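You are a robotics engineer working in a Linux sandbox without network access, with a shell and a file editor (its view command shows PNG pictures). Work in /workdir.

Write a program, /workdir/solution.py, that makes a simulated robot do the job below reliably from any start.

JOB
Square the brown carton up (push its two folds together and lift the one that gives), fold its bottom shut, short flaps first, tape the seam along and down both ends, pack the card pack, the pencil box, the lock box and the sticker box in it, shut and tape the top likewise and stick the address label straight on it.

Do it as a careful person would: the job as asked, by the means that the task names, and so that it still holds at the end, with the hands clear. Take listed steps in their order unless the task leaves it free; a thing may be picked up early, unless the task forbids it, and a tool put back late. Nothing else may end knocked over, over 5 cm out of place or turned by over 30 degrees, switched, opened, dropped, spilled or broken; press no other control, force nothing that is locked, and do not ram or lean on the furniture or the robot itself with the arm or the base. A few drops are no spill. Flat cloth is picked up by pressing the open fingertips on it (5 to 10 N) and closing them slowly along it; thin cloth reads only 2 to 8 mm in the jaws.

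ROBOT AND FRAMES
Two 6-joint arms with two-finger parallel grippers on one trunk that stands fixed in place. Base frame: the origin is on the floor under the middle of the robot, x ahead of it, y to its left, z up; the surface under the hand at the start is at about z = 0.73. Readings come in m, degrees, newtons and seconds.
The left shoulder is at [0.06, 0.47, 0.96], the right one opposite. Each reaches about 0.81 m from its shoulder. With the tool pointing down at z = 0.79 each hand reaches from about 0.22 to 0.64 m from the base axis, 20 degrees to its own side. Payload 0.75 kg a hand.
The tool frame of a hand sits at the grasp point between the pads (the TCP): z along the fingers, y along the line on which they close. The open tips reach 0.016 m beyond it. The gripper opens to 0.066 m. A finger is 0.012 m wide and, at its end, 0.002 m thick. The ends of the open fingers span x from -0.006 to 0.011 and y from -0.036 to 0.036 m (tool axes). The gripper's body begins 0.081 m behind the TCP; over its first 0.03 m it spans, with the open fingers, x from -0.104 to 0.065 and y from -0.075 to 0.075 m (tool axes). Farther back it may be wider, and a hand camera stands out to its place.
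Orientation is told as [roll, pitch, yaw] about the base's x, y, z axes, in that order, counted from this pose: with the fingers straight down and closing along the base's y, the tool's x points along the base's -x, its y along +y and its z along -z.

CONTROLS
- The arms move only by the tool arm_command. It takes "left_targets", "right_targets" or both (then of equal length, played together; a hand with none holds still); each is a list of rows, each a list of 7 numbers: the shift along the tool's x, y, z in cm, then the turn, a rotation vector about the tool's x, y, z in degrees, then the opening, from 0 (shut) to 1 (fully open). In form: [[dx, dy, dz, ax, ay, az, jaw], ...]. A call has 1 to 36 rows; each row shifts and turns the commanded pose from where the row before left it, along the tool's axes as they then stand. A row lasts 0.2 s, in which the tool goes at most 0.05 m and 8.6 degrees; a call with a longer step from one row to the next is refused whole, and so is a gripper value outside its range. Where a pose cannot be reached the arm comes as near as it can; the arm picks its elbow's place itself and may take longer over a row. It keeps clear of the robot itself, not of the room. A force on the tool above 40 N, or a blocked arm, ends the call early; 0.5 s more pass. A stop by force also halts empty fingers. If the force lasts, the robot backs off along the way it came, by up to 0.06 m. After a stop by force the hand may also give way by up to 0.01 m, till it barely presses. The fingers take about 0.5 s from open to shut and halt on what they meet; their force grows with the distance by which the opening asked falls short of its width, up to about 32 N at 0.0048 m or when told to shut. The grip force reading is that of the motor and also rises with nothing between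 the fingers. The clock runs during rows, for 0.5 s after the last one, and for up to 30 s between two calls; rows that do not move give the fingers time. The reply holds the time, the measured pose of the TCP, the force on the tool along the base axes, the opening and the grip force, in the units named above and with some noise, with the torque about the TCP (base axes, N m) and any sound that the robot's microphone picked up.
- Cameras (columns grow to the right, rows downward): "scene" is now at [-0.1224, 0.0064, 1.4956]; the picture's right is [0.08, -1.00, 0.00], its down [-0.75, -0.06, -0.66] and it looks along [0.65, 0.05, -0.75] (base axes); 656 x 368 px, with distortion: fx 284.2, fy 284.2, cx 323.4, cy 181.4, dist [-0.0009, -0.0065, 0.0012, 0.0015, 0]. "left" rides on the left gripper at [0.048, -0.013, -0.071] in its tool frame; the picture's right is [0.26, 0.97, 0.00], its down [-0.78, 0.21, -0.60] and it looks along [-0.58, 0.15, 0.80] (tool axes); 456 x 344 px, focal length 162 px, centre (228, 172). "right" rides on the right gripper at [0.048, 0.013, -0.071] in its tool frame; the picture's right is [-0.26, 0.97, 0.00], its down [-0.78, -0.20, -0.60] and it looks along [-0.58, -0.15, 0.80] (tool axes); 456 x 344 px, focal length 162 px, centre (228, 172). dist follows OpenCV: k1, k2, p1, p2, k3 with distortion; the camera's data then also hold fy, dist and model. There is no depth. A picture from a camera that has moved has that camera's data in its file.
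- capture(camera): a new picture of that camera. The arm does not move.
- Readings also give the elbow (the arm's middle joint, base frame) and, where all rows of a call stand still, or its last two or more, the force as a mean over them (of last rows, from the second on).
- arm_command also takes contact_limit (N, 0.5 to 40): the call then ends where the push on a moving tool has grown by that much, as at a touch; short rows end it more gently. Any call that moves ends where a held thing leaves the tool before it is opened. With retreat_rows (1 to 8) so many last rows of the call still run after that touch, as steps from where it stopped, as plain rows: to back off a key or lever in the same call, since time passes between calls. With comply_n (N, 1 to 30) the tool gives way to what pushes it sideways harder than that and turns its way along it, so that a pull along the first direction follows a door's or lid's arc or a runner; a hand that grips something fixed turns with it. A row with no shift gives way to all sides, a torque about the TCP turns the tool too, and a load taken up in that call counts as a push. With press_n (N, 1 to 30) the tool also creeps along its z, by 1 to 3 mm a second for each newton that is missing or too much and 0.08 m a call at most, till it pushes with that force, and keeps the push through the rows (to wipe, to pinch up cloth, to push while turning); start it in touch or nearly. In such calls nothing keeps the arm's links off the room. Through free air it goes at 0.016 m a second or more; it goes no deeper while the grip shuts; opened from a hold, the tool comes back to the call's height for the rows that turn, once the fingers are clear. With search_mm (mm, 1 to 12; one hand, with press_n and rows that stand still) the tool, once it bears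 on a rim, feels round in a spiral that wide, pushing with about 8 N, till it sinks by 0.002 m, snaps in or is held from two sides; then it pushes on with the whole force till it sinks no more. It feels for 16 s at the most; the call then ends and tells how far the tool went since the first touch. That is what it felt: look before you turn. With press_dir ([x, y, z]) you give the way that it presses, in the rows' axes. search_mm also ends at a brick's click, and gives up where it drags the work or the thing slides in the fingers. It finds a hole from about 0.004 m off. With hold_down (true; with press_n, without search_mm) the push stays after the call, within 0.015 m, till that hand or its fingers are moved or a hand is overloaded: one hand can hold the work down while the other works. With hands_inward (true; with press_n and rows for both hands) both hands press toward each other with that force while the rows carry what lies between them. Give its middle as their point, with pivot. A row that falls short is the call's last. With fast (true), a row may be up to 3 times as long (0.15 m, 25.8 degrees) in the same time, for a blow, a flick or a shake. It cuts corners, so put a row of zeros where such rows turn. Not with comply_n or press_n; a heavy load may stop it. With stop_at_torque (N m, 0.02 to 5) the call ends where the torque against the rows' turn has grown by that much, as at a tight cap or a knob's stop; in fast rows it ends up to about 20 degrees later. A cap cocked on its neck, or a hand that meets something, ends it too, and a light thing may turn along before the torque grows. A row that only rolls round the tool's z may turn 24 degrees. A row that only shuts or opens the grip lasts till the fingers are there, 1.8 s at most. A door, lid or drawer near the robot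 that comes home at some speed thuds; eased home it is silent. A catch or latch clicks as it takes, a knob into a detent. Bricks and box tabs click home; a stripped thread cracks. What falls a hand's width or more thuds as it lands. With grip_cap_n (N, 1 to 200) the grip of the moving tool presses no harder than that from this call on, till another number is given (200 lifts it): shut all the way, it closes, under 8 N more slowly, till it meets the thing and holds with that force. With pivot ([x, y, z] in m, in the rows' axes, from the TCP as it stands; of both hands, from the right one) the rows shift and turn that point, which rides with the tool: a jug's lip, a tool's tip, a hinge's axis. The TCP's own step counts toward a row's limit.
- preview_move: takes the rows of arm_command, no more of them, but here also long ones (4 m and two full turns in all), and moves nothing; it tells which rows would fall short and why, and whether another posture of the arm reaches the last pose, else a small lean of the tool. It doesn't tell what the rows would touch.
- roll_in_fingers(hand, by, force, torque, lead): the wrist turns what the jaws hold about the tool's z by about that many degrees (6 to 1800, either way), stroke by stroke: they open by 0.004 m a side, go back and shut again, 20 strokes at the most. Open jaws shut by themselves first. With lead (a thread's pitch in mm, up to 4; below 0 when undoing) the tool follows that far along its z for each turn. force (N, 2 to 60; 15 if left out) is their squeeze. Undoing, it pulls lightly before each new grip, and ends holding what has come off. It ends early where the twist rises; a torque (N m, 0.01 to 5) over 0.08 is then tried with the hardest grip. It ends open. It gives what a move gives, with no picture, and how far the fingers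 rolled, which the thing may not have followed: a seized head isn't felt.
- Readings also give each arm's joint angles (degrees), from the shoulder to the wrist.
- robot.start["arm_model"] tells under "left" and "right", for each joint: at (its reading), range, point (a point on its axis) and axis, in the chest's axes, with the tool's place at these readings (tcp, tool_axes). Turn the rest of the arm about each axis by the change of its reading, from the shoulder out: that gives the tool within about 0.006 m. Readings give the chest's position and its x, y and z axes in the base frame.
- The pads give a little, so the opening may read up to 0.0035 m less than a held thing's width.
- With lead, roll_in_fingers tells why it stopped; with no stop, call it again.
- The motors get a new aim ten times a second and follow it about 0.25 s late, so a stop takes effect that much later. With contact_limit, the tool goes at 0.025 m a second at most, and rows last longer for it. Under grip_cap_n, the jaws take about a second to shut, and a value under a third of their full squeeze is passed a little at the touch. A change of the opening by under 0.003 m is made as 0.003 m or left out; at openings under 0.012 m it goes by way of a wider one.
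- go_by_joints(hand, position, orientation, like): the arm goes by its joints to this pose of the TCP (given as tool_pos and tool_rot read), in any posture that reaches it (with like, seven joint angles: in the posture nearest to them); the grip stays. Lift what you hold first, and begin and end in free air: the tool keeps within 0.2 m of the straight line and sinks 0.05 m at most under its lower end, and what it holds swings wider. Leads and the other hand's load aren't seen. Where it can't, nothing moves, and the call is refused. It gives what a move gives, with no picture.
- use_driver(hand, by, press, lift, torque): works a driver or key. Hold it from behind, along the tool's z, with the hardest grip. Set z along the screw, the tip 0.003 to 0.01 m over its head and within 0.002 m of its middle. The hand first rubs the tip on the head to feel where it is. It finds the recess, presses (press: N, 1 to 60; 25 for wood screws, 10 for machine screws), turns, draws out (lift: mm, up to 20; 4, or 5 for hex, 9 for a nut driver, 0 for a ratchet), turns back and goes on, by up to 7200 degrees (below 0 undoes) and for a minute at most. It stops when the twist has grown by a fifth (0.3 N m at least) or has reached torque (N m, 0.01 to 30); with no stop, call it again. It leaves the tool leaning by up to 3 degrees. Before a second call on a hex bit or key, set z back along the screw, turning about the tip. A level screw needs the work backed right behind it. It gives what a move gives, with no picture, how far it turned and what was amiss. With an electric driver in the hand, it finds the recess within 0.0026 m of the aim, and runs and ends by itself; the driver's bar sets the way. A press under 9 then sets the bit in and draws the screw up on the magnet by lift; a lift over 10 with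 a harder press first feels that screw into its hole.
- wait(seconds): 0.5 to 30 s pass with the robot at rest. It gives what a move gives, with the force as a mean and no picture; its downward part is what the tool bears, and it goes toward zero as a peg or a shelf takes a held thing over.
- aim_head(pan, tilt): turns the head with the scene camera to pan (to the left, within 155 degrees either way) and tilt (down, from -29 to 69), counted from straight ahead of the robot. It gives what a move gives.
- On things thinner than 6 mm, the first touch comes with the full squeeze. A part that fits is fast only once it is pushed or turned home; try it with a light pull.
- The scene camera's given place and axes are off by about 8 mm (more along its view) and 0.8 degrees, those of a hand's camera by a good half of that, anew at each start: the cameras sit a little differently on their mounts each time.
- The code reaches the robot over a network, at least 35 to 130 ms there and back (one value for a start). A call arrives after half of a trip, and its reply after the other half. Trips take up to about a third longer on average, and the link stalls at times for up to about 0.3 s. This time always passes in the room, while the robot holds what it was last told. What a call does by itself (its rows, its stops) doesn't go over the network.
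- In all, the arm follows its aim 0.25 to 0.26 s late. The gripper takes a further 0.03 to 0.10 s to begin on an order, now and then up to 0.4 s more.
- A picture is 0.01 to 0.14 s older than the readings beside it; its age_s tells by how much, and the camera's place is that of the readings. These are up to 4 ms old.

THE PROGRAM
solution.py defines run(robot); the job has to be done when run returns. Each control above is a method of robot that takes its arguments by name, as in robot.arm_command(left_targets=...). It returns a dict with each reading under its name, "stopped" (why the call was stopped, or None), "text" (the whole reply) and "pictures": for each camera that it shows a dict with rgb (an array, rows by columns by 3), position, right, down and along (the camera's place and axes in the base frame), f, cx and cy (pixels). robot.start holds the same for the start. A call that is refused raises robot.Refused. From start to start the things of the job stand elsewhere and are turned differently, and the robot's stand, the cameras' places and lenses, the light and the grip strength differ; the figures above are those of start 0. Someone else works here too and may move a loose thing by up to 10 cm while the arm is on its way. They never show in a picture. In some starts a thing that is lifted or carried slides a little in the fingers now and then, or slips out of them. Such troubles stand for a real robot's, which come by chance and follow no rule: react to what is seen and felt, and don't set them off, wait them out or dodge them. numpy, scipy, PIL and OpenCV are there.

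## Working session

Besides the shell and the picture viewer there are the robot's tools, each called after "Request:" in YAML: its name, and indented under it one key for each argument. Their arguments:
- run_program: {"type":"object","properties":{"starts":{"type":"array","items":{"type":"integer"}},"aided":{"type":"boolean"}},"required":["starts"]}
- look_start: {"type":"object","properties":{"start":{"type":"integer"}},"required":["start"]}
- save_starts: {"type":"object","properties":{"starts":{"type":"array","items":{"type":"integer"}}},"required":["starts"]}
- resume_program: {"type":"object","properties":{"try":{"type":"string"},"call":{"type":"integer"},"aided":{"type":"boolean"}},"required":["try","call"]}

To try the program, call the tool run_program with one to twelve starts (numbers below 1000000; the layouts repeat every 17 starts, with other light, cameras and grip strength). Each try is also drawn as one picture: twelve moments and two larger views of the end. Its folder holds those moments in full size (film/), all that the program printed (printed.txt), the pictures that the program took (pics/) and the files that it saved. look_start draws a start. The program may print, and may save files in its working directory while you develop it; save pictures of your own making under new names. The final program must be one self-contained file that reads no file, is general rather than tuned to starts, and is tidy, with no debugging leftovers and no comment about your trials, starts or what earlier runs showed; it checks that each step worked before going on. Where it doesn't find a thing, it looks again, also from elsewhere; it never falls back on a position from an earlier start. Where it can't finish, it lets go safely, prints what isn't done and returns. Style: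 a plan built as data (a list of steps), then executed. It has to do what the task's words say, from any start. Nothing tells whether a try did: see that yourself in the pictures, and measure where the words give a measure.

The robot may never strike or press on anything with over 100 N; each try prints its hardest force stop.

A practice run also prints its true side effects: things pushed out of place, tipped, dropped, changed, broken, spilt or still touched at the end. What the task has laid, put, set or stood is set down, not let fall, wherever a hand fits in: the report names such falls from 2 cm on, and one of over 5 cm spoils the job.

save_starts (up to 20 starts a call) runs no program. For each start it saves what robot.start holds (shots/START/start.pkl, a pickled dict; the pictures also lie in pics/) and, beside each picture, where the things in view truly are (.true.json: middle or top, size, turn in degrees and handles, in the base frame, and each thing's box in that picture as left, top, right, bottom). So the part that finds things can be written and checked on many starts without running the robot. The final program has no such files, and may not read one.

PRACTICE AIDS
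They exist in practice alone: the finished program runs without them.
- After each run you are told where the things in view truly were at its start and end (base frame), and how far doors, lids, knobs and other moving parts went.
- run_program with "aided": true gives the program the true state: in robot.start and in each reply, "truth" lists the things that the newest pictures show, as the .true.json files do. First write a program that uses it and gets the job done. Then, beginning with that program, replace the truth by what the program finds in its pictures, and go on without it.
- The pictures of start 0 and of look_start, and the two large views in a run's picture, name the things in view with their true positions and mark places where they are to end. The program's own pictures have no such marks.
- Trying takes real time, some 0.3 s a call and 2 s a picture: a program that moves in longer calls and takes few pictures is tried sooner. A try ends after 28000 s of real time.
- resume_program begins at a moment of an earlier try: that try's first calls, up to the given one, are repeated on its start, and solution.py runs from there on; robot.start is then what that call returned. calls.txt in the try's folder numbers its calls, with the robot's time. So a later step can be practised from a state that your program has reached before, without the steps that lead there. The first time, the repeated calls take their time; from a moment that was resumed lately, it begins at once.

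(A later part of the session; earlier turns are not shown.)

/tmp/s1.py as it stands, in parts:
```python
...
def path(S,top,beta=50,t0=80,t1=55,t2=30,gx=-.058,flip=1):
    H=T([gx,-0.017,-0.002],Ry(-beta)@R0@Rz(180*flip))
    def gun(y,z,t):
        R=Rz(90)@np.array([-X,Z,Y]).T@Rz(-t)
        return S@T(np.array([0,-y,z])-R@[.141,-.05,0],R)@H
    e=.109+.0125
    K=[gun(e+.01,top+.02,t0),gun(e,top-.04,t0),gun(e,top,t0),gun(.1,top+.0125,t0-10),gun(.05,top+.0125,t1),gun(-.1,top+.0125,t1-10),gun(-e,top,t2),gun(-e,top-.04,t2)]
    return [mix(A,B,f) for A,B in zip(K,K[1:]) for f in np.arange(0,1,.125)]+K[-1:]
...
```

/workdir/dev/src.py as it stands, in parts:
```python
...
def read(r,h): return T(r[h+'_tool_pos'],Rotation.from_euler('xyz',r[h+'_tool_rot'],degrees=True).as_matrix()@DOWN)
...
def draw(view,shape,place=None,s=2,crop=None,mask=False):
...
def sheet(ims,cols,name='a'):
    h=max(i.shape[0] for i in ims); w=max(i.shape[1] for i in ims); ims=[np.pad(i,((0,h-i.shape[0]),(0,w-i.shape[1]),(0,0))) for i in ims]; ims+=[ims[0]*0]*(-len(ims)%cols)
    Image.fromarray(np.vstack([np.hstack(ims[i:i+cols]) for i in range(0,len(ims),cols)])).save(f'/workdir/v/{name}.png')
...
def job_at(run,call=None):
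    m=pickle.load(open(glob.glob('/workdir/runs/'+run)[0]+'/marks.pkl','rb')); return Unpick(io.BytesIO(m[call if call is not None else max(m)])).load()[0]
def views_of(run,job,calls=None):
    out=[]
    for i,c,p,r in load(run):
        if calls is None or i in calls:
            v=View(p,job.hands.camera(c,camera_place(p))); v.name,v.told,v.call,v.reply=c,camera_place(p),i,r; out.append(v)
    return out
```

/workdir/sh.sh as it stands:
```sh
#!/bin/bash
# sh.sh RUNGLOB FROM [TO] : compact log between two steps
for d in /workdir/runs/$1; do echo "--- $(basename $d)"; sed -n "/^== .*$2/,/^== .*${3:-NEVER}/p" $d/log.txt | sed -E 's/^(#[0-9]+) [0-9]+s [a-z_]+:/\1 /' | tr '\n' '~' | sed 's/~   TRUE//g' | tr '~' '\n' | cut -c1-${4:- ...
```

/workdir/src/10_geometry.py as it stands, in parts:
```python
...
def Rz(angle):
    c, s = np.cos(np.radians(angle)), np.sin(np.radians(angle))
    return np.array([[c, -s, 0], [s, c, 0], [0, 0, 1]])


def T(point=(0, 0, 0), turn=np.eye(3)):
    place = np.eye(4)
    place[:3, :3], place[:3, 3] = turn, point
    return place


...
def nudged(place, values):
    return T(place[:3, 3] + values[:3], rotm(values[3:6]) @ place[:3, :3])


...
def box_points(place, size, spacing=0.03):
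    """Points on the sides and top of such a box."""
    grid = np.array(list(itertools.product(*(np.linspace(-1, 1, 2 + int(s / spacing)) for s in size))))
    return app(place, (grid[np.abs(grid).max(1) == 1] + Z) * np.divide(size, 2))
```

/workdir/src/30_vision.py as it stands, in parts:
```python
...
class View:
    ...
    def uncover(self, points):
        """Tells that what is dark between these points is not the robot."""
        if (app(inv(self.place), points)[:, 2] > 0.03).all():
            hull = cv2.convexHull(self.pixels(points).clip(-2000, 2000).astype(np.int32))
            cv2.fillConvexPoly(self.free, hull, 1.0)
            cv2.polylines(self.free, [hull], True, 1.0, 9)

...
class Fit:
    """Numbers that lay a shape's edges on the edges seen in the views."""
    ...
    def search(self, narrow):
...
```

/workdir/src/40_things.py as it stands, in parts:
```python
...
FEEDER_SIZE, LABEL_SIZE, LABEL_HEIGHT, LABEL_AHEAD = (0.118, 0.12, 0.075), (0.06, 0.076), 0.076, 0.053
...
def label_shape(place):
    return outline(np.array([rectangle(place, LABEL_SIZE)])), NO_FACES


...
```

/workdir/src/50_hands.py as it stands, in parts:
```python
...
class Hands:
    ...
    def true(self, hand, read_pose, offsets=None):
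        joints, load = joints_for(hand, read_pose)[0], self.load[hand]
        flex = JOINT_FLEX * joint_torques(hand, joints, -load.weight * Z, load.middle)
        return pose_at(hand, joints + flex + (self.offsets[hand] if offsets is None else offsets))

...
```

```bash
cd /workdir && for s in 52 53 57 59 62; do ./sh.sh "121_start$s" 'take the label' 'stick the label' 170 | grep -v 'TRUE\|OWN'; done
```

```text
--- 121_start52
== 486 [25] take the label
#487 travel l 348,361,997 e 1,1,3 F 1,-0,-1 g 7.8 | r 347,-361,994 e 0,-1,0 F 5,0,1 g 0.0 | 
#489 travel l 526,96,853 e 1,-1,1 F -5,4,2 g 19.9 | 
   label fit 0.74 12 0.68 [-0.012 -0.003  0.002  0.016 -0.088  2.931]
#491 move l 540,85,813 e 1,-1,-2 F -4,3,4 g 19.9 | 
#492 settle l 541,85,814 e 2,-1,-0 F 5,-3,-2 g 19.9 | 
#493 settle l 538,86,810 e -1,0,-4 F 5,-2,-4 g 19.9 | 
#494 move l 566,90,814 e -0,-3,-0 F -6,3,3 g 19.9 | 
#495 grip l 566,90,813 e -0,-3,-2 F -4,2,3 g 0.0 | 
#496 move l 605,83,875 e 1,1,-8 F -1,0,-4 g 0.0 | 
   LABEL {'centre': [0.631, 0.052, 0.846], 'yaw': -84.0, 'tilt': 51}  BTF=90 FTF=90 LTF=90 LW=87 RTF=90 at 376,-91,777 yaw 61
== 497 [26] stick the label on
--- 121_start53
== 520 [25] take the label
#521 travel l 346,361,991 e -1,0,-2 F 2,-1,1 g 8.9 | r 346,-363,995 e -1,-2,1 F 4,-0,1 g 0.0 | 
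#523 travel l 480,103,851 e -2,-2,-2 F -4,4,2 g 19.9 | 
   label fit 0.79 12 0.68 [-0.015  0.003  0.001  0.014 -0.094 -0.475]
#525 move l 490,97,811 e -2,-2,-2 F -4,2,3 g 19.9 | 
#526 settle l 492,99,813 e 0,0,-1 F -2,0,-0 g 19.9 | 
#527 move l 520,98,809 e 0,1,-4 F -5,3,3 g 19.9 | 
#528 grip l 520,97,810 e 0,1,-3 F -8,4,6 g 0.0 | 
#529 move l 552,76,873 e -1,2,-11 F -1,-0,-4 g 0.0 | 
   LABEL {'centre': [0.563, 0.035, 0.845], 'yaw': -102.0, 'tilt': 53}  BTF=90 FTF=90 LTF=90 LW=87 RTF=90 at 393,-113,777 yaw 51
== 530 [26] stick the label on
--- 121_start57
== 466 [25] take the label
#467 travel l 348,362,991 e 1,1,-2 F 1,-2,-0 g 7.9 | r 347,-362,991 e -0,-1,-3 F 5,2,2 g 0.0 | 
#469 travel l 519,138,852 e 2,1,-1 F -4,3,3 g 19.9 | 
   label fit 0.82 13 0.67 [-0.015  0.002  0.001 -0.042 -0.021  3.091]
#471 move l 531,133,811 e 2,1,-3 F -4,2,3 g 19.9 | 
#472 settle l 530,132,811 e 1,-1,-3 F 4,-2,-2 g 19.9 | 
#473 settle l 528,133,810 e -1,1,-4 F 5,-1,-6 g 19.9 | 
#474 move l 553,145,815 e -1,-1,2 F -5,3,3 g 19.9 | 
#475 grip l 551,144,812 e -2,-3,-2 F -6,4,2 g 0.0 | 
#476 move l 590,145,875 e -2,-2,-4 F -1,-0,-4 g 0.0 | 
   LABEL {'centre': [0.626, 0.105, 0.849], 'yaw': -69.0, 'tilt': 47}  BTF=90 FTF=90 LTF=90 LW=87 RTF=90 at 362,-95,777 yaw 55
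== 477 [26] stick the label on
--- 121_start59
== 480 [25] take the label
#481 travel l 344,365,994 e -2,4,0 F 2,-1,-0 g 7.8 | r 348,-358,992 e 1,3,-2 F 4,2,0 g 0.0 | 
#483 travel l 563,156,854 e -2,3,1 F -4,3,2 g 19.8 | 
   label fit 0.8 13 0.72 [-0.018  0.004  0.002  0.02  -0.108  0.476]
#485 move l 570,148,816 e -2,1,1 F -4,2,4 g 19.8 | 
#486 settle l 572,149,814 e 1,1,-1 F -5,3,4 g 19.8 | 
#487 settle l 572,148,811 e -0,1,-4 F -2,1,-2 g 19.8 | 
#488 move l 600,150,815 e 1,3,0 F -6,2,4 g 19.8 | 
#489 grip l 601,150,812 e 1,3,-3 F -5,3,4 g 0.0 | 
#490 move l 636,132,880 e 2,4,-6 F -0,0,-3 g 0.0 | 
   LABEL {'centre': [0.652, 0.094, 0.849], 'yaw': -96.0, 'tilt': 53}  BTF=90 FTF=90 LTF=90 LW=87 RTF=90 at 394,-82,777 yaw 54
== 491 [26] stick the label on
--- 121_start62
== 456 [25] take the label
#457 travel l 346,363,997 e -1,2,3 F 2,-1,0 g 8.8 | r 345,-362,995 e -2,-1,2 F 4,1,2 g 0.0 | 
#459 travel l 485,237,854 e -1,0,1 F 1,0,2 g 19.6 | 
   label fit 0.78 12 0.71 [-0.014  0.006  0.004  0.019 -0.097 -2.201]
#461 move l 497,236,816 e -0,-0,-0 F -3,-0,4 g 19.6 | 
#462 move l 525,234,816 e -0,-1,-0 F -3,0,3 g 19.6 | 
#463 grip l 524,233,814 e -2,-1,-2 F -6,2,4 g 0.0 | 
#464 move l 559,215,884 e 0,1,-3 F 0,0,-4 g 0.0 | 
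   LABEL {'centre': [0.572, 0.179, 0.853], 'yaw': -100.0, 'tilt': 53}  BTF=90 FTF=90 LTF=90 LW=87 RTF=90 at 367,-76,777 yaw 47
== 465 [26] stick the label on
```

```bash
cd /workdir && ls runs/121_start55/pics | grep -E '^(47|49|52)[0-9]_left.png'; grep -n "FEEDER\|LABEL_" src/*.py | head -30; python3 - <<'E'
import cv2,numpy as np,glob
fs=[sorted(glob.glob('runs/121_start55/pics/47*_left.png'))[0], sorted(glob.glob('runs/121_start59/pics/48*_left.png'))[0]]
print(fs)
cv2.imwrite('v/a.png',np.hstack([cv2.resize(cv2.imread(f),None,fx=1.7,fy=1.7,interpolation=cv2.INTER_CUBIC) for f in fs]))
E
```

```text
497_left.png
521_left.png
527_left.png
src/40_things.py:23:FEEDER_SIZE, LABEL_SIZE, LABEL_HEIGHT, LABEL_AHEAD = (0.118, 0.12, 0.075), (0.06, 0.076), 0.076, 0.053
src/40_things.py:56:    return outline(np.array([rectangle(place, LABEL_SIZE)])), NO_FACES
src/40_things.py:61:    return np.zeros((0, 4, 3)), box_shape(place, FEEDER_SIZE)[1]
src/40_things.py:182:    level = TABLE + LABEL_HEIGHT
src/40_things.py:186:    spot, filled = silhouette(views, masks, GRID[summits(merit, 1)[0]][:2] + [LABEL_AHEAD - 0.005, 0], FEEDER_SIZE, range(-44, 45, 4))
src/40_things.py:264:        return [(place, FEEDER_SIZE), (place @ T([-LABEL_AHEAD, 0, LABEL_HEIGHT - 0.003]), (*LABEL_SIZE, 0.004))]
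src/80_label.py:3:LABEL_GOAL = T([0.031, 0, LID], Rz(-90))
src/80_label.py:24:    hands, goal = job.hands, place_of(job.carton) @ LABEL_GOAL
src/80_label.py:38:    whiteness = lambda fit: max(view.share(image, [rectangle(near @ place(fit.values), LABEL_SIZE)]) for view, image in zip(views, white))
src/80_label.py:52:    label = feeder @ T([-LABEL_AHEAD, 0, LABEL_HEIGHT])
src/80_label.py:56:    view.uncover(box_points(feeder, FEEDER_SIZE, 1))
src/80_label.py:74:    goal = lambda: place_of(job.carton) @ LABEL_GOAL
src/80_label.py:103:        goal = place_of(job.carton) @ LABEL_GOALTraceback (most recent call last):
  File "<stdin>", line 2, in <module>
IndexError: list index out of range
```

View /workdir/v/a.png

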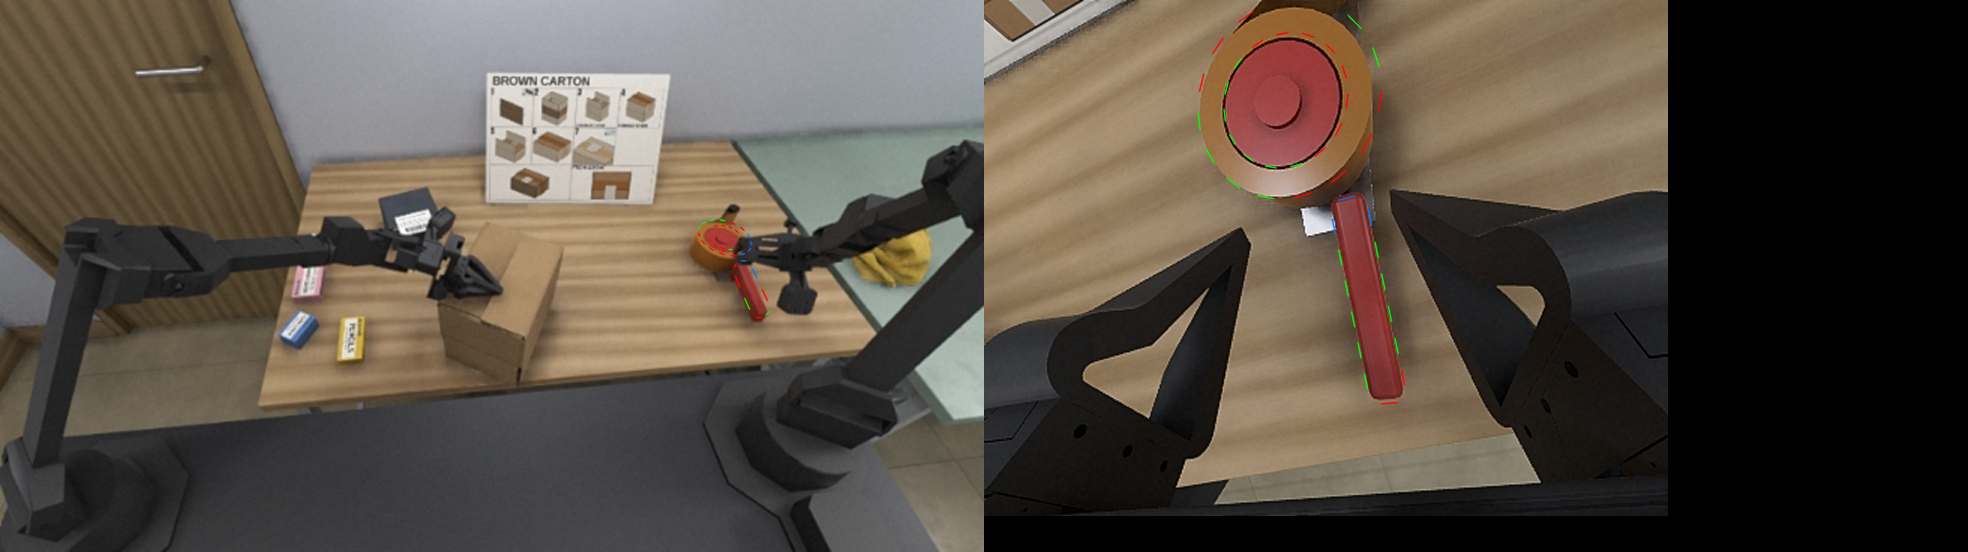

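```bash
cd /workdir && ls runs/121_start55/pics/*_left.png | tail -9 | tr '\n' ' '; ls runs/121_start59/pics/*_left.png | tail -4| tr '\n' ' '; python3 - <<'E'
import cv2,numpy as np,glob
fs=['runs/121_start55/pics/497_left.png', sorted(glob.glob('runs/121_start59/pics/*_left.png'))[-3]]
print(fs)
cv2.imwrite('v/a.png',np.hstack([cv2.resize(cv2.imread(f),None,fx=1.7,fy=1.7,interpolation=cv2.INTER_CUBIC) for f in fs]))
E
```

```text
runs/121_start55/pics/386_left.png runs/121_start55/pics/497_left.png runs/121_start55/pics/504_left.png runs/121_start55/pics/521_left.png runs/121_start55/pics/527_left.png runs/121_start55/pics/544_left.png runs/121_start55/pics/550_left.png runs/121_start55/pics/567_left.png runs/121_start55/pics/573_left.png runs/121_start59/pics/505_left.png runs/121_start59/pics/512_left.png runs/121_start59/pics/535_left.png runs/121_start59/pics/546_left.png ['runs/121_start55/pics/497_left.png', 'runs/121_start59/pics/512_left.png']
```

View /workdir/v/a.png

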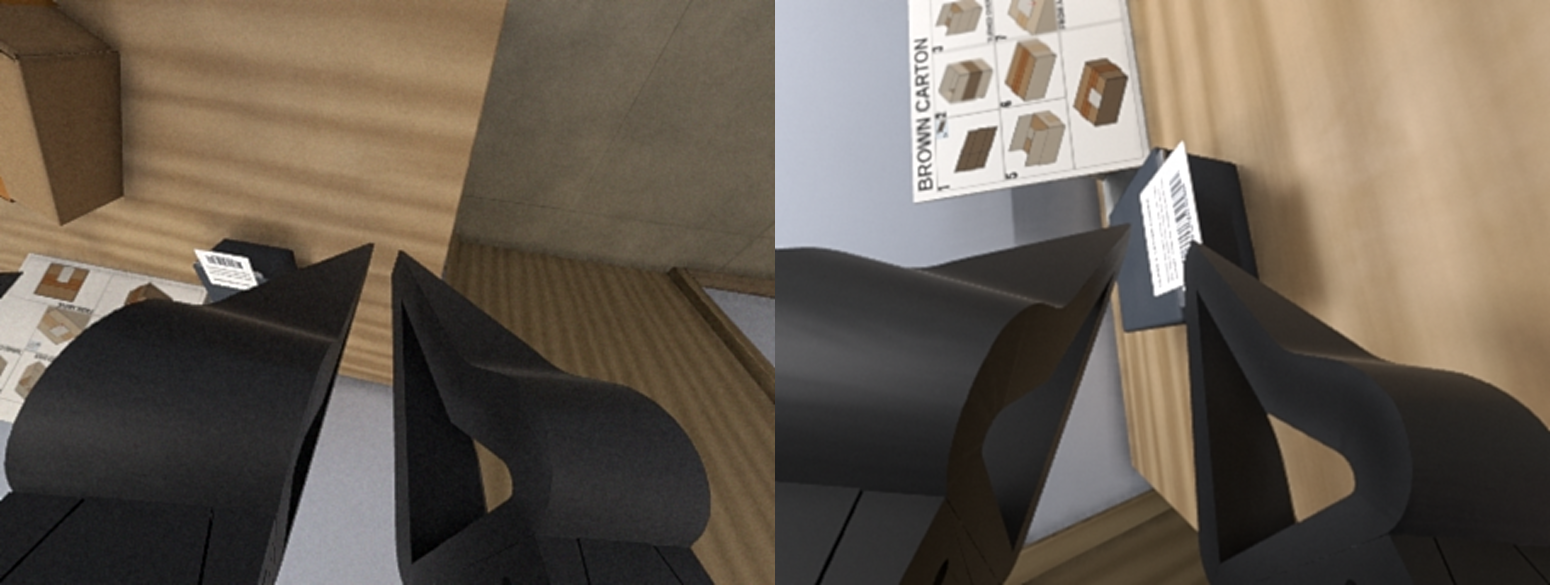

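```bash
cd /workdir && cat dev/src.py | head -60; sed -n 1,60p src/30_vision.py
```

```text
import glob as _g
for _f in sorted(_g.glob('/workdir/src/*.py')): exec(compile(open(_f).read(),_f,'exec'))
import pickle,json,glob,os,sys,time
np.set_printoptions(precision=3,suppress=True,linewidth=190)
def read(r,h): return T(r[h+'_tool_pos'],Rotation.from_euler('xyz',r[h+'_tool_rot'],degrees=True).as_matrix()@DOWN)
from PIL import Image
def load(run):
    """list of (call, camera, picture, reply)"""
    d=glob.glob('/workdir/runs/'+run)[0]; out=[]; last={}; J={}
    for f in sorted(glob.glob(d+'/pics/*.json')): J[f]=json.load(open(f))
    used=set()
    for i,(n,k,r) in enumerate(x for x in pickle.load(open(d+"/log.pkl","rb")) if x[0]!='joints'):
        last=r={**last,**r}
        for c,p in r['pictures'].items():
            f=[x for x,j in J.items() if x not in used and x.endswith(c+'.json') and np.allclose(j['position'],p['position'],atol=1e-4) and abs(j.get('age_s',0)-p.get('age_s',0))<1e-4]
            if f: used.add(f[0]); out.append((i,c,dict(p,rgb=np.array(Image.open(f[0].replace('.json','.png')).convert('RGB'))),r))
    return out
def draw(view,shape,place=None,s=2,crop=None,mask=False):
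    im=view.rgb.copy()
    if mask: im[view.free<.5]=(im[view.free<.5]*.5+[0,0,90]).astype(np.uint8)
    im=cv2.resize(im,None,fx=s,fy=s,interpolation=cv2.INTER_CUBIC); P=Pieces(view,shape,place)
    if len(P.edge):
        P.nearest_edges()
        for e,f,t,h in zip(P.ends,P.found,P.trust,P.hidden[:,4]):
            a,b=((e+.5)*s-.5)*16; a,b=a*.75+b*.25,a*.25+b*.75
            cv2.line(im,tuple(a.astype(int)),tuple(b.astype(int)),(0,120,255) if h else (0,255,0) if t>.4 and abs(f)<1.5 else (255,0,0),1,cv2.LINE_AA,4)
    if crop: im=im[int(crop[1]*s):int(crop[3]*s),int(crop[0]*s):int(crop[2]*s)]
    return im
def sheet(ims,cols,name='a'):
    h=max(i.shape[0] for i in ims); w=max(i.shape[1] for i in ims); ims=[np.pad(i,((0,h-i.shape[0]),(0,w-i.shape[1]),(0,0))) for i in ims]; ims+=[ims[0]*0]*(-len(ims)%cols)
    Image.fromarray(np.vstack([np.hstack(ims[i:i+cols]) for i in range(0,len(ims),cols)])).save(f'/workdir/v/{name}.png')
SURVEYS={int(d.split('start')[1])%17:os.path.basename(d) for d in sorted(glob.glob('/workdir/runs/071_*'))+sorted(glob.glob('/workdir/runs/07[23]_*'))}
def truth_of(L):
    tr={}
    for i,c,p,r in L:
        for t in r.get('truth',[]): tr[t['name']]=t
    return tr
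def true_spots(tr):
    o={n:np.array([*tr[n]['centre'][:2],tr[n]['yaw']]) for n in ITEMS}
    c=tr['brown carton inside']; o['flat']=np.array([*(np.array(c['top'])+Rz(c['yaw']+90)@[.04,0,0])[:2],c['yaw']+90])
    o['gun']=np.array([*tr['red tape gun']['centre'][:2],tr['red tape gun']['yaw']]); t=tr['label feeder']; o['feeder']=np.array([*t['centre'][:2],t['yaw']+90]); return o
def miss(n,a,b):
    d=np.array(a)-b; d[2]=wrap(d[2],90 if n=='sticker box' else 180 if n in ITEMS else 360); return d*[1000,1000,1]
import io
class Unpick(pickle.Unpickler):
    def persistent_load(s,n): return globals()[n]
def job_at(run,call=None):
    m=pickle.load(open(glob.glob('/workdir/runs/'+run)[0]+'/marks.pkl','rb')); return Unpick(io.BytesIO(m[call if call is not None else max(m)])).load()[0]
def views_of(run,job,calls=None):
    out=[]
    for i,c,p,r in load(run):
        if calls is None or i in calls:
            v=View(p,job.hands.camera(c,camera_place(p))); v.name,v.told,v.call,v.reply=c,camera_place(p),i,r; out.append(v)
    return out
# ---------------------------------------------------------------- pictures and edge fitting

CELL = 0.004
GRID = np.stack(np.meshgrid(np.arange(0.17, 0.87, CELL), np.arange(-0.76, 0.6, CELL), TABLE, indexing="ij"), -1)[:, :, 0]
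TABLE_MIDDLE = GRID[30:112:2, 45:260:2]
WOOD = np.array([0.0, 0.25, 0.27])
Colour = namedtuple("Colour", "hue width palest deepest darkest lightest", defaults=(9.0, -1.0, 9.0))


def camera_place(picture):
    axes = np.array([picture["right"], picture["down"], picture["along"]], float).T
    u, _, v = np.linalg.svd(axes)
    return T(picture["position"], u @ v)


class View:
    """A picture and where its camera stood; free marks what is not the robot, body what is neither wood nor card."""

    def __init__(self, picture, place):
        self.place, self.rgb = place, np.asarray(picture["rgb"])
        self.focal = np.array([picture["f"], picture.get("fy", picture["f"])], float)
        self.centre = np.array([picture["cx"], picture["cy"]], float) - 0.5
        self.lens = np.array(picture.get("dist", np.zeros(5)), float)
        r, g, b = np.moveaxis(np.log(self.rgb.astype(np.float32) + 12), 2, 0)
        self.tones = np.dstack([(r + g + b) / 3, 1.5 * (r - g), 1.0 * (g - b)])
        soft = cv2.GaussianBlur(self.rgb, (0, 0), 1).astype(np.float32)
        top, low = soft.max(2), soft.min(2)
        robot = ((top < 100) & (top - low < 9 + 0.12 * top)).astype(np.uint8)
        robot = cv2.morphologyEx(robot, cv2.MORPH_OPEN, np.ones((5, 5), np.uint8))
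        self.free = 1 - cv2.dilate(robot, np.ones((3, 3), np.uint8)).astype(np.float32)
        self.wood = self.wood_tones()
        self.body = np.clip(np.linalg.norm((self.tones - self.wood)[..., 1:], axis=2) / 0.1 - 1.1, 0, 1)

    def pixels(self, points, place=None):
        local = app(inv(self.place if place is None else place), points)
        x, y = np.moveaxis(local[..., :2] / np.maximum(local[..., 2:], 1e-3), -1, 0)
        k1, k2, p1, p2, k3 = self.lens
        r2 = np.minimum(x * x + y * y, 4)
        gain = 1 + r2 * (k1 + r2 * (k2 + r2 * k3))
        bent = [x * gain + 2 * p1 * x * y + p2 * (r2 + 2 * x * x), y * gain + 2 * p2 * x * y + p1 * (r2 + 2 * y * y)]
        return np.stack(bent, -1) * self.focal + self.centre

    def on_level(self, pixels, height):
        """The points at this height that the pixels show."""
        matrix = np.array([[self.focal[0], 0, self.centre[0]], [0, self.focal[1], self.centre[1]], [0, 0, 1]])
        flat = cv2.undistortPoints(np.array(pixels, np.float64).reshape(-1, 1, 2), matrix, self.lens)[:, 0]
        rays = np.c_[flat, np.ones(len(flat))] @ self.place[:3, :3].T
        return self.place[:3, 3] + rays * ((height - self.place[2, 3]) / np.minimum(rays[:, 2:], -1e-3))

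    def sample(self, image, pixels):
        grid = np.asarray(pixels, np.float32)
        flat = grid.reshape(-1, grid.shape[-2], 2)
        got = cv2.remap(image, flat, None, cv2.INTER_LINEAR, borderValue=0)
        return got.reshape(grid.shape[:-1] + image.shape[2:])

    def plan(self, image, height, grid=GRID):
        """The image as seen from above, if all in it lay at this height."""
        return self.sample(image, self.pixels(grid + (height - TABLE) * Z))

    def wood_tones(self):
```

```bash
cd /workdir && cat src/50_hands.py
```

```text
# ---------------------------------------------------------------- moving the hands

REST = {"left": np.array([15.0, -15, 120, 10, 65, 0]), "right": np.array([15.0, -15, 120, 10, 65, 0])}
Load = namedtuple("Load", "weight middle points")
NO_LOAD = Load(0.0, np.zeros(3), np.zeros((0, 3)))


def rows_between(a, b, step, turn):
    return max(1, int(np.ceil(max(apart(a, b) / (step, turn)) - 1e-6)))


def joint_line(hand, *stations):
    """Poses along straight lines in joint space."""
    poses = []
    for a, b in zip(stations, stations[1:]):
        count = 1 + int(max(np.abs(b - a).max() / 9, *apart(pose_at(hand, a), pose_at(hand, b)) / (0.036, 7.2)))
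        poses += [pose_at(hand, a + (b - a) * share) for share in shares(count)]
    return poses


def winding_way(first, last, free):
    """Grows a tree of free postures from each end till the two meet; gives the corners of the way, or None."""
    random, trees = np.random.default_rng(0), [{tuple(first): None}, {tuple(last): None}]
    line = lambda a, b: map(tuple, np.linspace(a, b, 2 + int(np.abs(np.subtract(a, b)).max() / 4))[1:])

    def grow(tree, toward):
        node = min(tree, key=lambda node: np.linalg.norm(np.subtract(node, toward)))
        for step in itertools.takewhile(free, line(node, toward)):
            tree.setdefault(step, node)
            node = step
        return node

    def branch(tree, node):
        return [] if node is None else [node, *branch(tree, tree[node])]

    for k in range(400):
        tree, opposite = trees[k % 2], trees[1 - k % 2]
        meeting = grow(tree, first + (last - first) * random.uniform(-0.1, 1.1) + random.normal(size=6) * 28)
        if grow(opposite, meeting) == meeting:
            way, corners = branch(trees[0], meeting)[::-1] + branch(trees[1], meeting)[1:], [0]
            while corners[-1] < len(way) - 1:
                at = corners[-1]
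                corners.append(next(to for to in range(len(way) - 1, at, -1) if to == at + 1 or all(map(free, line(way[at], way[to])))))
            return [np.array(way[at]) for at in corners]


class Hands:
    """Moves the arms. Poses here are true ones: the joints' offsets and friction are allowed for."""

    def __init__(self, robot):
        self.robot, self.reading, self.heard = robot, robot.start, ""
        self.offsets = {hand: np.zeros(6) for hand in SIDE}
        self.mount = {hand: inv(self.read(hand)) @ camera_place(robot.start["pictures"][hand]) for hand in SIDE}
        self.camera_error = {camera: np.zeros(6) for camera in ("scene", *SIDE)}
        self.sent = {hand: self.read(hand) for hand in SIDE}
        self.aim = dict(self.sent)
        self.jaw = {hand: min(1.0, self.gap(hand) / WIDE_OPEN) for hand in SIDE}
        self.heading = {hand: np.zeros(6) for hand in SIDE}
        self.trim = {hand: np.zeros(6) for hand in SIDE}
        self.load = {hand: NO_LOAD for hand in SIDE}
        self.room, self.adrift = {}, set(SIDE)

    # readings

    def read(self, hand):
        turn = Rotation.from_euler("xyz", self.reading[hand + "_tool_rot"], degrees=True).as_matrix()
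        return T(self.reading[hand + "_tool_pos"], turn @ DOWN)

    def true(self, hand, read_pose, offsets=None):
        joints, load = joints_for(hand, read_pose)[0], self.load[hand]
        flex = JOINT_FLEX * joint_torques(hand, joints, -load.weight * Z, load.middle)
        return pose_at(hand, joints + flex + (self.offsets[hand] if offsets is None else offsets))

    def at(self, hand):
        return self.true(hand, self.read(hand))

    def tips(self, hand):
        return app(self.at(hand), 0.016 * Z)

    def gap(self, hand):
        return self.reading[hand + "_finger_gap"]

    def moment(self, hand):
        return np.array(self.reading[hand + "_moment"])

    def call(self, control, **arguments):
        reply = getattr(self.robot, control)(**arguments)
        if "left_tool_pos" in reply:
            self.reading = reply
        self.heard += " " + str(reply.get("heard", ""))
        return reply

    # pictures

    def camera(self, name, told, error=None, offsets=None):
        """Where a camera truly is when it is told to be there."""
        error = self.camera_error[name] if error is None else error
        if name == "scene":
            return nudged(told, error)
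        return self.true(name, told @ inv(self.mount[name]), offsets) @ nudged(self.mount[name], error)

    def view(self, name):
        picture = self.call("capture", camera=name)["pictures"][name]
        view = View(picture, self.camera(name, camera_place(picture)))
        view.name, view.told = name, camera_place(picture)
        return view

    # moves

    def anchor(self, hand):
        """Makes sure that the robot's commanded pose is the one on record; for a hand in free air."""
        angles = Rotation.from_matrix(self.sent[hand][:3, :3] @ DOWN).as_euler("xyz", degrees=True)
        with suppress(self.robot.Refused):
            self.call("go_by_joints", hand=hand, position=self.sent[hand][:3, 3].tolist(), orientation=angles.tolist(),
                      like=self.reading[hand + "_joint angles"])
            self.adrift.discard(hand)

    def halted(self, hand):
        """After a stop the robot commands what keeps the hand where it is."""
        self.aim[hand], self.heading[hand], self.trim[hand] = self.at(hand), np.zeros(6), np.zeros(6)
        self.sent[hand] = self.orders(hand, [self.aim[hand]])[0]
        self.adrift.add(hand)

    def orders(self, hand, poses):
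        """The poses to command so that the hand truly follows these."""
        before, heading, load, out = joints_for(hand, self.aim[hand])[0], self.heading[hand], self.load[hand], []
        for pose in poses:
            joints, spare = joints_for(hand, pose)
            if spare < -6 or np.abs(joints - before).max() > 200:
                raise Trouble(f"the {hand} arm cannot reach {pose[:3, 3].round(3)} that way")
            heading = np.clip(heading + (joints - before) / 0.3, -1, 1)
            bearing = (JOINT_GIVE + JOINT_FLEX) * joint_torques(hand, joints, load.weight * Z, load.middle)
            bearing += JOINT_SAG * joint_torques(hand, joints, Z, -0.1 * Z)
            extra = JOINT_LAG * heading + bearing + self.trim[hand] - self.offsets[hand]
            out.append(pose_at(hand, joints + extra))
            before = joints
        self.heading[hand] = heading
        return out

    def play(self, paths, jaws=None, jolts=0, **options):
        """Runs one pose a row for each hand; a jaw is one value or one a row. False if more force stops came than the jolts allowed."""
        count = max(map(len, paths.values()))
        padded = lambda values: list(values) + [values[-1]] * (count - len(values))
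        jaws = {hand: padded(np.atleast_1d((jaws or {}).get(hand, self.jaw[hand]))) for hand in paths}
        orders = {hand: self.orders(hand, padded(poses)) for hand, poses in paths.items()}
        done = 0
        while done < count:
            rows, last, source = {hand: [] for hand in paths}, dict(self.sent), []
            for k in range(done, count):
                parts = max(rows_between(last[hand], orders[hand][k], 0.049, 8.5) for hand in paths)
                if source and len(source) + parts > 36:
                    break
                for hand in paths:
                    start = last[hand]
                    for share in shares(parts):
                        pose = mix(start, orders[hand][k], share)
                        change, last[hand] = inv(last[hand]) @ pose, pose
                        rows[hand].append([*map(float, change[:3, 3] * 100), *map(float, rotv(change[:3, :3])), float(jaws[hand][k])])
                source += [k] * parts
            reply = self.call("arm_command", **{hand + "_targets": rows[hand] for hand in paths}, **options)
            self.sent, done = last, source[-1] + 1
            self.jaw.update({hand: jaws[hand][done - 1] for hand in paths})
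            short = [key.split()[0] for key in reply if "out of reach" in key]
            for hand in paths if reply["stopped"] else short:
                self.halted(hand)
            if short:
                raise Trouble(f"the {short[0]} arm fell short of its aim")
            jolts -= bool(reply["stopped"]) and "held thing left" not in reply["stopped"]
            if jolts < 0:
                return False
            for hand in paths:
                if reply["stopped"] and hand in reply["stopped"].split(":")[0] and self.load[hand].weight:
                    self.load[hand] = NO_LOAD
                    raise Slipped(f"what the {hand} hand carried has slipped out of its fingers")
            if reply["stopped"]:
                done = source[int(reply["stopped"].split("row ")[1].split()[0].strip(":")) - 1]
        self.aim.update({hand: poses[-1] for hand, poses in paths.items()})
        return True

    def move(self, ways, jaws=None, step=0.035, turn=7.0, hold=0, **options):
        """Straight lines through the poses; the hands keep in step from pose to pose."""
        ways = {hand: [way] if isinstance(way, np.ndarray) else list(way) for hand, way in ways.items()}
        paths = {hand: [self.aim[hand]] for hand in ways}
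        for k in range(max(map(len, ways.values()))):
            goals = {hand: way[min(k, len(way) - 1)] for hand, way in ways.items()}
            count = max(rows_between(paths[hand][-1], goal, step, turn) for hand, goal in goals.items())
            for hand, goal in goals.items():
                start = paths[hand][-1]
                paths[hand] += [mix(start, goal, share) for share in shares(count)]
        if not self.play({hand: path[1:] + path[-1:] * hold for hand, path in paths.items()}, jaws, **options):
            raise Trouble("a move was stopped by a force")

    def grip(self, jaws, force=200):
        rows = 3 if force > 30 else 6
        self.play({hand: [self.aim[hand]] * rows for hand in jaws}, jaws, grip_cap_n=force)

    def settle(self, *hands, within=0.002):
        """Takes out what the hands still miss their aim by; for hands in free air."""
        for doubt in (0.5, 0.0):
            off = [hand for hand in hands if np.linalg.norm(self.tips(hand) - app(self.aim[hand], 0.016 * Z)) > within]
            for hand in off:
                miss = joints_for(hand, self.aim[hand])[0] - joints_for(hand, self.at(hand))[0]
                reversal = (np.sign(miss) - self.heading[hand]) * (np.abs(miss) > 0.15)
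                self.heading[hand] = self.heading[hand] + reversal
                self.trim[hand] = np.clip(self.trim[hand] + miss * (np.abs(miss) > 0.15) - doubt * reversal * JOINT_LAG, -3, 3)
            if off:
                self.play({hand: [self.aim[hand]] for hand in off})

    # free ways

    def points(self, hand, pose, jaw=None):
        return np.vstack([hand_points(pose, self.jaw[hand] if jaw is None else jaw), app(pose, self.load[hand].points)])

    def spare(self, hand, pose):
        """How many degrees the joints keep from their ends."""
        joints, spare = joints_for(hand, pose)
        return min(spare + 4, joints_for(hand, pose_at(hand, joints - self.offsets[hand]))[1])

    def hovering(self, hand, pose, by):
        """The pose raised by this much, leaning toward the shoulder as far as the arm needs to reach it."""
        point = app(pose, 0.016 * Z) + by * Z
        axis = unit(np.cross(Z, shoulder(hand) - point))
        poses = [tip(point, rotm(axis * lean) @ pose[:3, :3]) for lean in range(0, 31, 3)]
        return max(poses, key=lambda pose: min(self.spare(hand, pose), 8))

    def clearance(self, hand, poses, jaw=None, ignore=(), other=None):
        """The least room along the poses: from the table, the robot, the things on the table and the other hand."""
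        own = np.vstack([self.points(hand, pose, jaw) for pose in poses])
        joints = [joints_for(hand, pose)[0] for pose in poses]
        arm = np.vstack([forearm_points(hand, angles) for angles in joints])
        room = [min(self.spare(hand, pose) for pose in poses) * 0.006, 0.001 * (85 - np.abs(np.diff(joints, axis=0)).max(initial=0)),
                own[:, 2].min() - TABLE + 0.012, off_the_robot(own) + 0.012]
        for name, boxes in self.room.items():
            for box in boxes if name not in ignore else ():
                room += [box_distance(own, *box).min(), box_distance(arm, *box).min() - 0.03]
        if other is not None:
            theirs = self.points(OTHER[hand], other)
            their_arm = forearm_points(OTHER[hand], joints_for(OTHER[hand], other)[0])
            room += [cdist(own, theirs).min() - 0.025, cdist(own, their_arm).min() - 0.04, cdist(arm, theirs).min() - 0.04]
        return min(room)

    def route(self, hand, goal, jaw, ignore=(), other=None):
        """The shortest of many ways to the goal that keeps clear of everything known."""
        start = self.aim[hand]
        other = self.aim[OTHER[hand]] if other is None else other
        room = lambda poses: self.clearance(hand, poses, jaw, ignore, other)
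        ends = [(end, room([end]) - 0.002) for end in (start, goal)]
        slack = lambda pose: room([pose]) - min(0.022, *(there + 0.3 * apart(pose, end)[0] for end, there in ends))
        first, last = joints_for(hand, start)[0], joints_for(hand, goal)[0]
        random = np.random.default_rng(0)
        near = lambda pose, back, up: joints_for(hand, raised(backed(pose, back), up))[0]
        exits = [(0, 0), (0, 0.05), (0.04, 0.02), (0, 0.1), (0.06, 0.08), (0, 0.17)]
        middles = [[], [REST[hand]], [(first + last) / 2 - [12, 12, 0, 0, 0, 0]]]
        middles += [[(first + last) / 2 + random.normal(size=6) * [18, 18, 18, 25, 20, 25]] for _ in range(8)]
        ways = [[first, *([near(start, *a)] if any(a) else []), *middle, *([near(goal, *b)] if any(b) else []), last]
                for a in exits for b in exits for middle in middles]
        ways.sort(key=lambda way: np.abs(np.diff(way, axis=0) * [2, 2, 1.5, 1, 1, 1]).max(1).sum())
        best = (-np.inf, None)
        for way in ways:
            poses, least = joint_line(hand, *way), 0.0
            for pose in poses[::-1]:
                least = min(least, slack(pose))
                if least < best[0]:
                    break
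            if least >= 0:
                return poses
            if least > best[0]:
                best = (least, poses)
        if best[0] < -0.004:
            within = lambda joints: (np.abs(joints - JOINT_RANGE.mean(1)) < np.ptp(JOINT_RANGE, axis=1) / 2).all()
            way = winding_way(first, last, lambda joints: within(joints) and slack(pose_at(hand, joints)) > -0.003)
            if way:
                return joint_line(hand, *way)
        if best[0] < -0.012:
            raise Trouble(f"no free way for the {hand} hand to {goal[:3, 3].round(3)}")
        return best[1]

    def travel(self, goals, jaws=None, ignore=()):
        """Takes the hands through free air to their goals, together where their ways keep apart."""
        jaws = jaws or {}
        wide = {hand: max(self.jaw[hand], jaws.get(hand, 0)) for hand in goals}
        for hand in goals:
            self.trim[hand] = np.zeros(6)
        batches = [{hand: None} for hand in goals]
        if len(goals) == 2:
            paths = {hand: self.route(hand, goal, wide[hand], ignore, goals[OTHER[hand]]) for hand, goal in goals.items()}
            pairs = [[path[min(k, len(path) - 1)] for path in paths.values()] for k in range(max(map(len, paths.values())))]
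            if all(cdist(*map(self.points, paths, pair)).min() > 0.05 for pair in pairs):
                batches = [paths]
        for batch in batches:
            paths = {hand: path or self.route(hand, goals[hand], wide[hand], ignore) for hand, path in batch.items()}
            if not self.play(paths, jaws):
                raise Trouble("a hand met something on its way")
        for hand in self.adrift & set(goals):
            self.anchor(hand)

    def look_at(self, hand, point, normal):
        """Takes a hand's camera to where it has the squarest view of a point on a face."""
        sights = []
        for yaw, pitch, far, column in itertools.product(range(-160, 180, 20), (-30, -15, 0, 15, 30), (0.2, 0.26), (-0.7, -0.35, 0, 0.35, 0.7)):
            turn = Rz(yaw) @ Ry(-pitch) @ DOWN @ self.mount[hand][:3, :3]
            ray = turn @ unit([column, -0.45, 1])
            sights.append((ray @ normal + 0.1 * abs(column), T(point - far * ray, turn) @ inv(self.mount[hand])))
        for slant, pose in sorted(sights, key=lambda sight: sight[0]):
            if slant < -0.25 and self.spare(hand, pose) > 8 and self.clearance(hand, [pose], other=self.aim[OTHER[hand]]) > 0.03:
                with suppress(Trouble):
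                    return self.travel({hand: pose}, {hand: 0})

    def rest(self, *hands):
        self.travel({hand: pose_at(hand, REST[hand]) for hand in hands or SIDE})
```

```bash
cd /workdir && cat > dev/t31.py <<'E'
exec(open('/workdir/dev/src.py').read())
import re
ims=[]
for run in sys.argv[1:] :
  for d in sorted(glob.glob('/workdir/runs/'+run)):
    run=os.path.basename(d); log=open(d+'/log.txt').read(); m=re.search(r'== (\d+) \[\d+\] take the label',log)
    if not m: continue
    c=int(m[1]); job=job_at(run,c)
    V=[v for v in views_of(run,job,range(c,c+8)) if v.name=='left']; v=V[-1]
    tr=[t for t in v.reply['truth'] if t['name']=='address label'][0]; true=T(tr['centre'],Rz(tr['yaw']+90))
    v.uncover(box_points(true@T([LABEL_AHEAD,0,-LABEL_HEIGHT]),FEEDER_SIZE,1))
    out=[]
    for sp in (0.003,0.01):
        f=max((Fit([v],lambda x:label_shape(nudged(true,x)),[x,y,0,0,0,0],(0.02,0.02,sp,.3,.3,5)) for x in(-.012,0,.012) for y in (-.01,0,.01)),key=lambda f:f.score); out+=[round(f.score,2),(f.values*[1e3,1e3,1e3,1,1,1]).round(1)]
    print(run,np.array(tr['centre']),*out)
    ims.append(draw(v,label_shape(nudged(true,f.values)),s=2,crop=(130,40,330,220)))
sheet(ims,4)
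E
python3 dev/t31.py '121_*' '115_*'
```

```text
121_start52 [0.607 0.06  0.806] 0.75 [-8.1  0.2  2.5  0.1 -0.1  0.2] 0.75 [-9.5  0.7  3.5  0.1 -0.1  0.1]
121_start53 [0.545 0.053 0.806] 0.8 [-2.8  3.3  1.4  0.  -0.1  1. ] 0.8 [-3.3  3.5  1.8  0.  -0.1  1.1]
121_start55 [0.53  0.11  0.806] 0.81 [ 2.4  2.7  2.1  0.  -0.1 -0.8] 0.81 [ 2.   2.9  2.4  0.  -0.1 -0.9]
121_start57 [0.601 0.111 0.806] 0.82 [-9.7 10.5  1.5 -0.  -0.   1.5] 0.82 [-10.   10.6   1.7  -0.   -0.    1.2]
121_start59 [0.63  0.11  0.805] 0.8 [-2.9 -0.4  3.3  0.  -0.1  0.5] 0.81 [-3.7  0.1  3.9  0.  -0.1  0.4]
121_start62 [0.551 0.196 0.806] 0.78 [-0.4 -0.2  4.   0.  -0.1  0.2] 0.78 [-1.7  0.6  5.   0.  -0.1  0.1]
115_start47 [0.527 0.012 0.806] 0.71 [-6.8  0.6  2.5  0.  -0.1 -0.3] 0.71 [-7.6  0.9  3.   0.1 -0.  -0.3]
115_start48 [0.63  0.16  0.806] 0.76 [-2.8  1.2  0.9  0.  -0.1 -0.4] 0.76 [-3.   1.2  1.1  0.  -0.1 -0.4]
115_start49 [0.53  0.01  0.805] 0.76 [-9.4  9.   2.9  0.  -0.1  0.9] 0.76 [-9.9  9.2  3.2  0.  -0.1  1.2]
115_start50 [0.546 0.105 0.806] 0.71 [ 6.9  0.1  3.1 -0.  -0.1  1.2] 0.74 [ 5.7  0.7  4.1  0.  -0.1  1.2]
115_start51 [0.429 0.184 0.806] 0.73 [-9.4  0.8  3.5  0.  -0.1 -0.1] 0.74 [-10.7   1.1   4.2   0.   -0.1   0.1]
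115_start56 [0.58  0.06  0.806] 0.7 [-5.1  3.   4.5 -0.  -0.1 -0.2] 0.73 [-6.5  3.8  5.8  0.1 -0.1 -0.1]
115_start57 [0.601 0.111 0.806] 0.77 [-9.9  8.4  1.1  0.  -0.   1.9] 0.77 [-9.3  8.5  1.   0.   0.   0.9]
```

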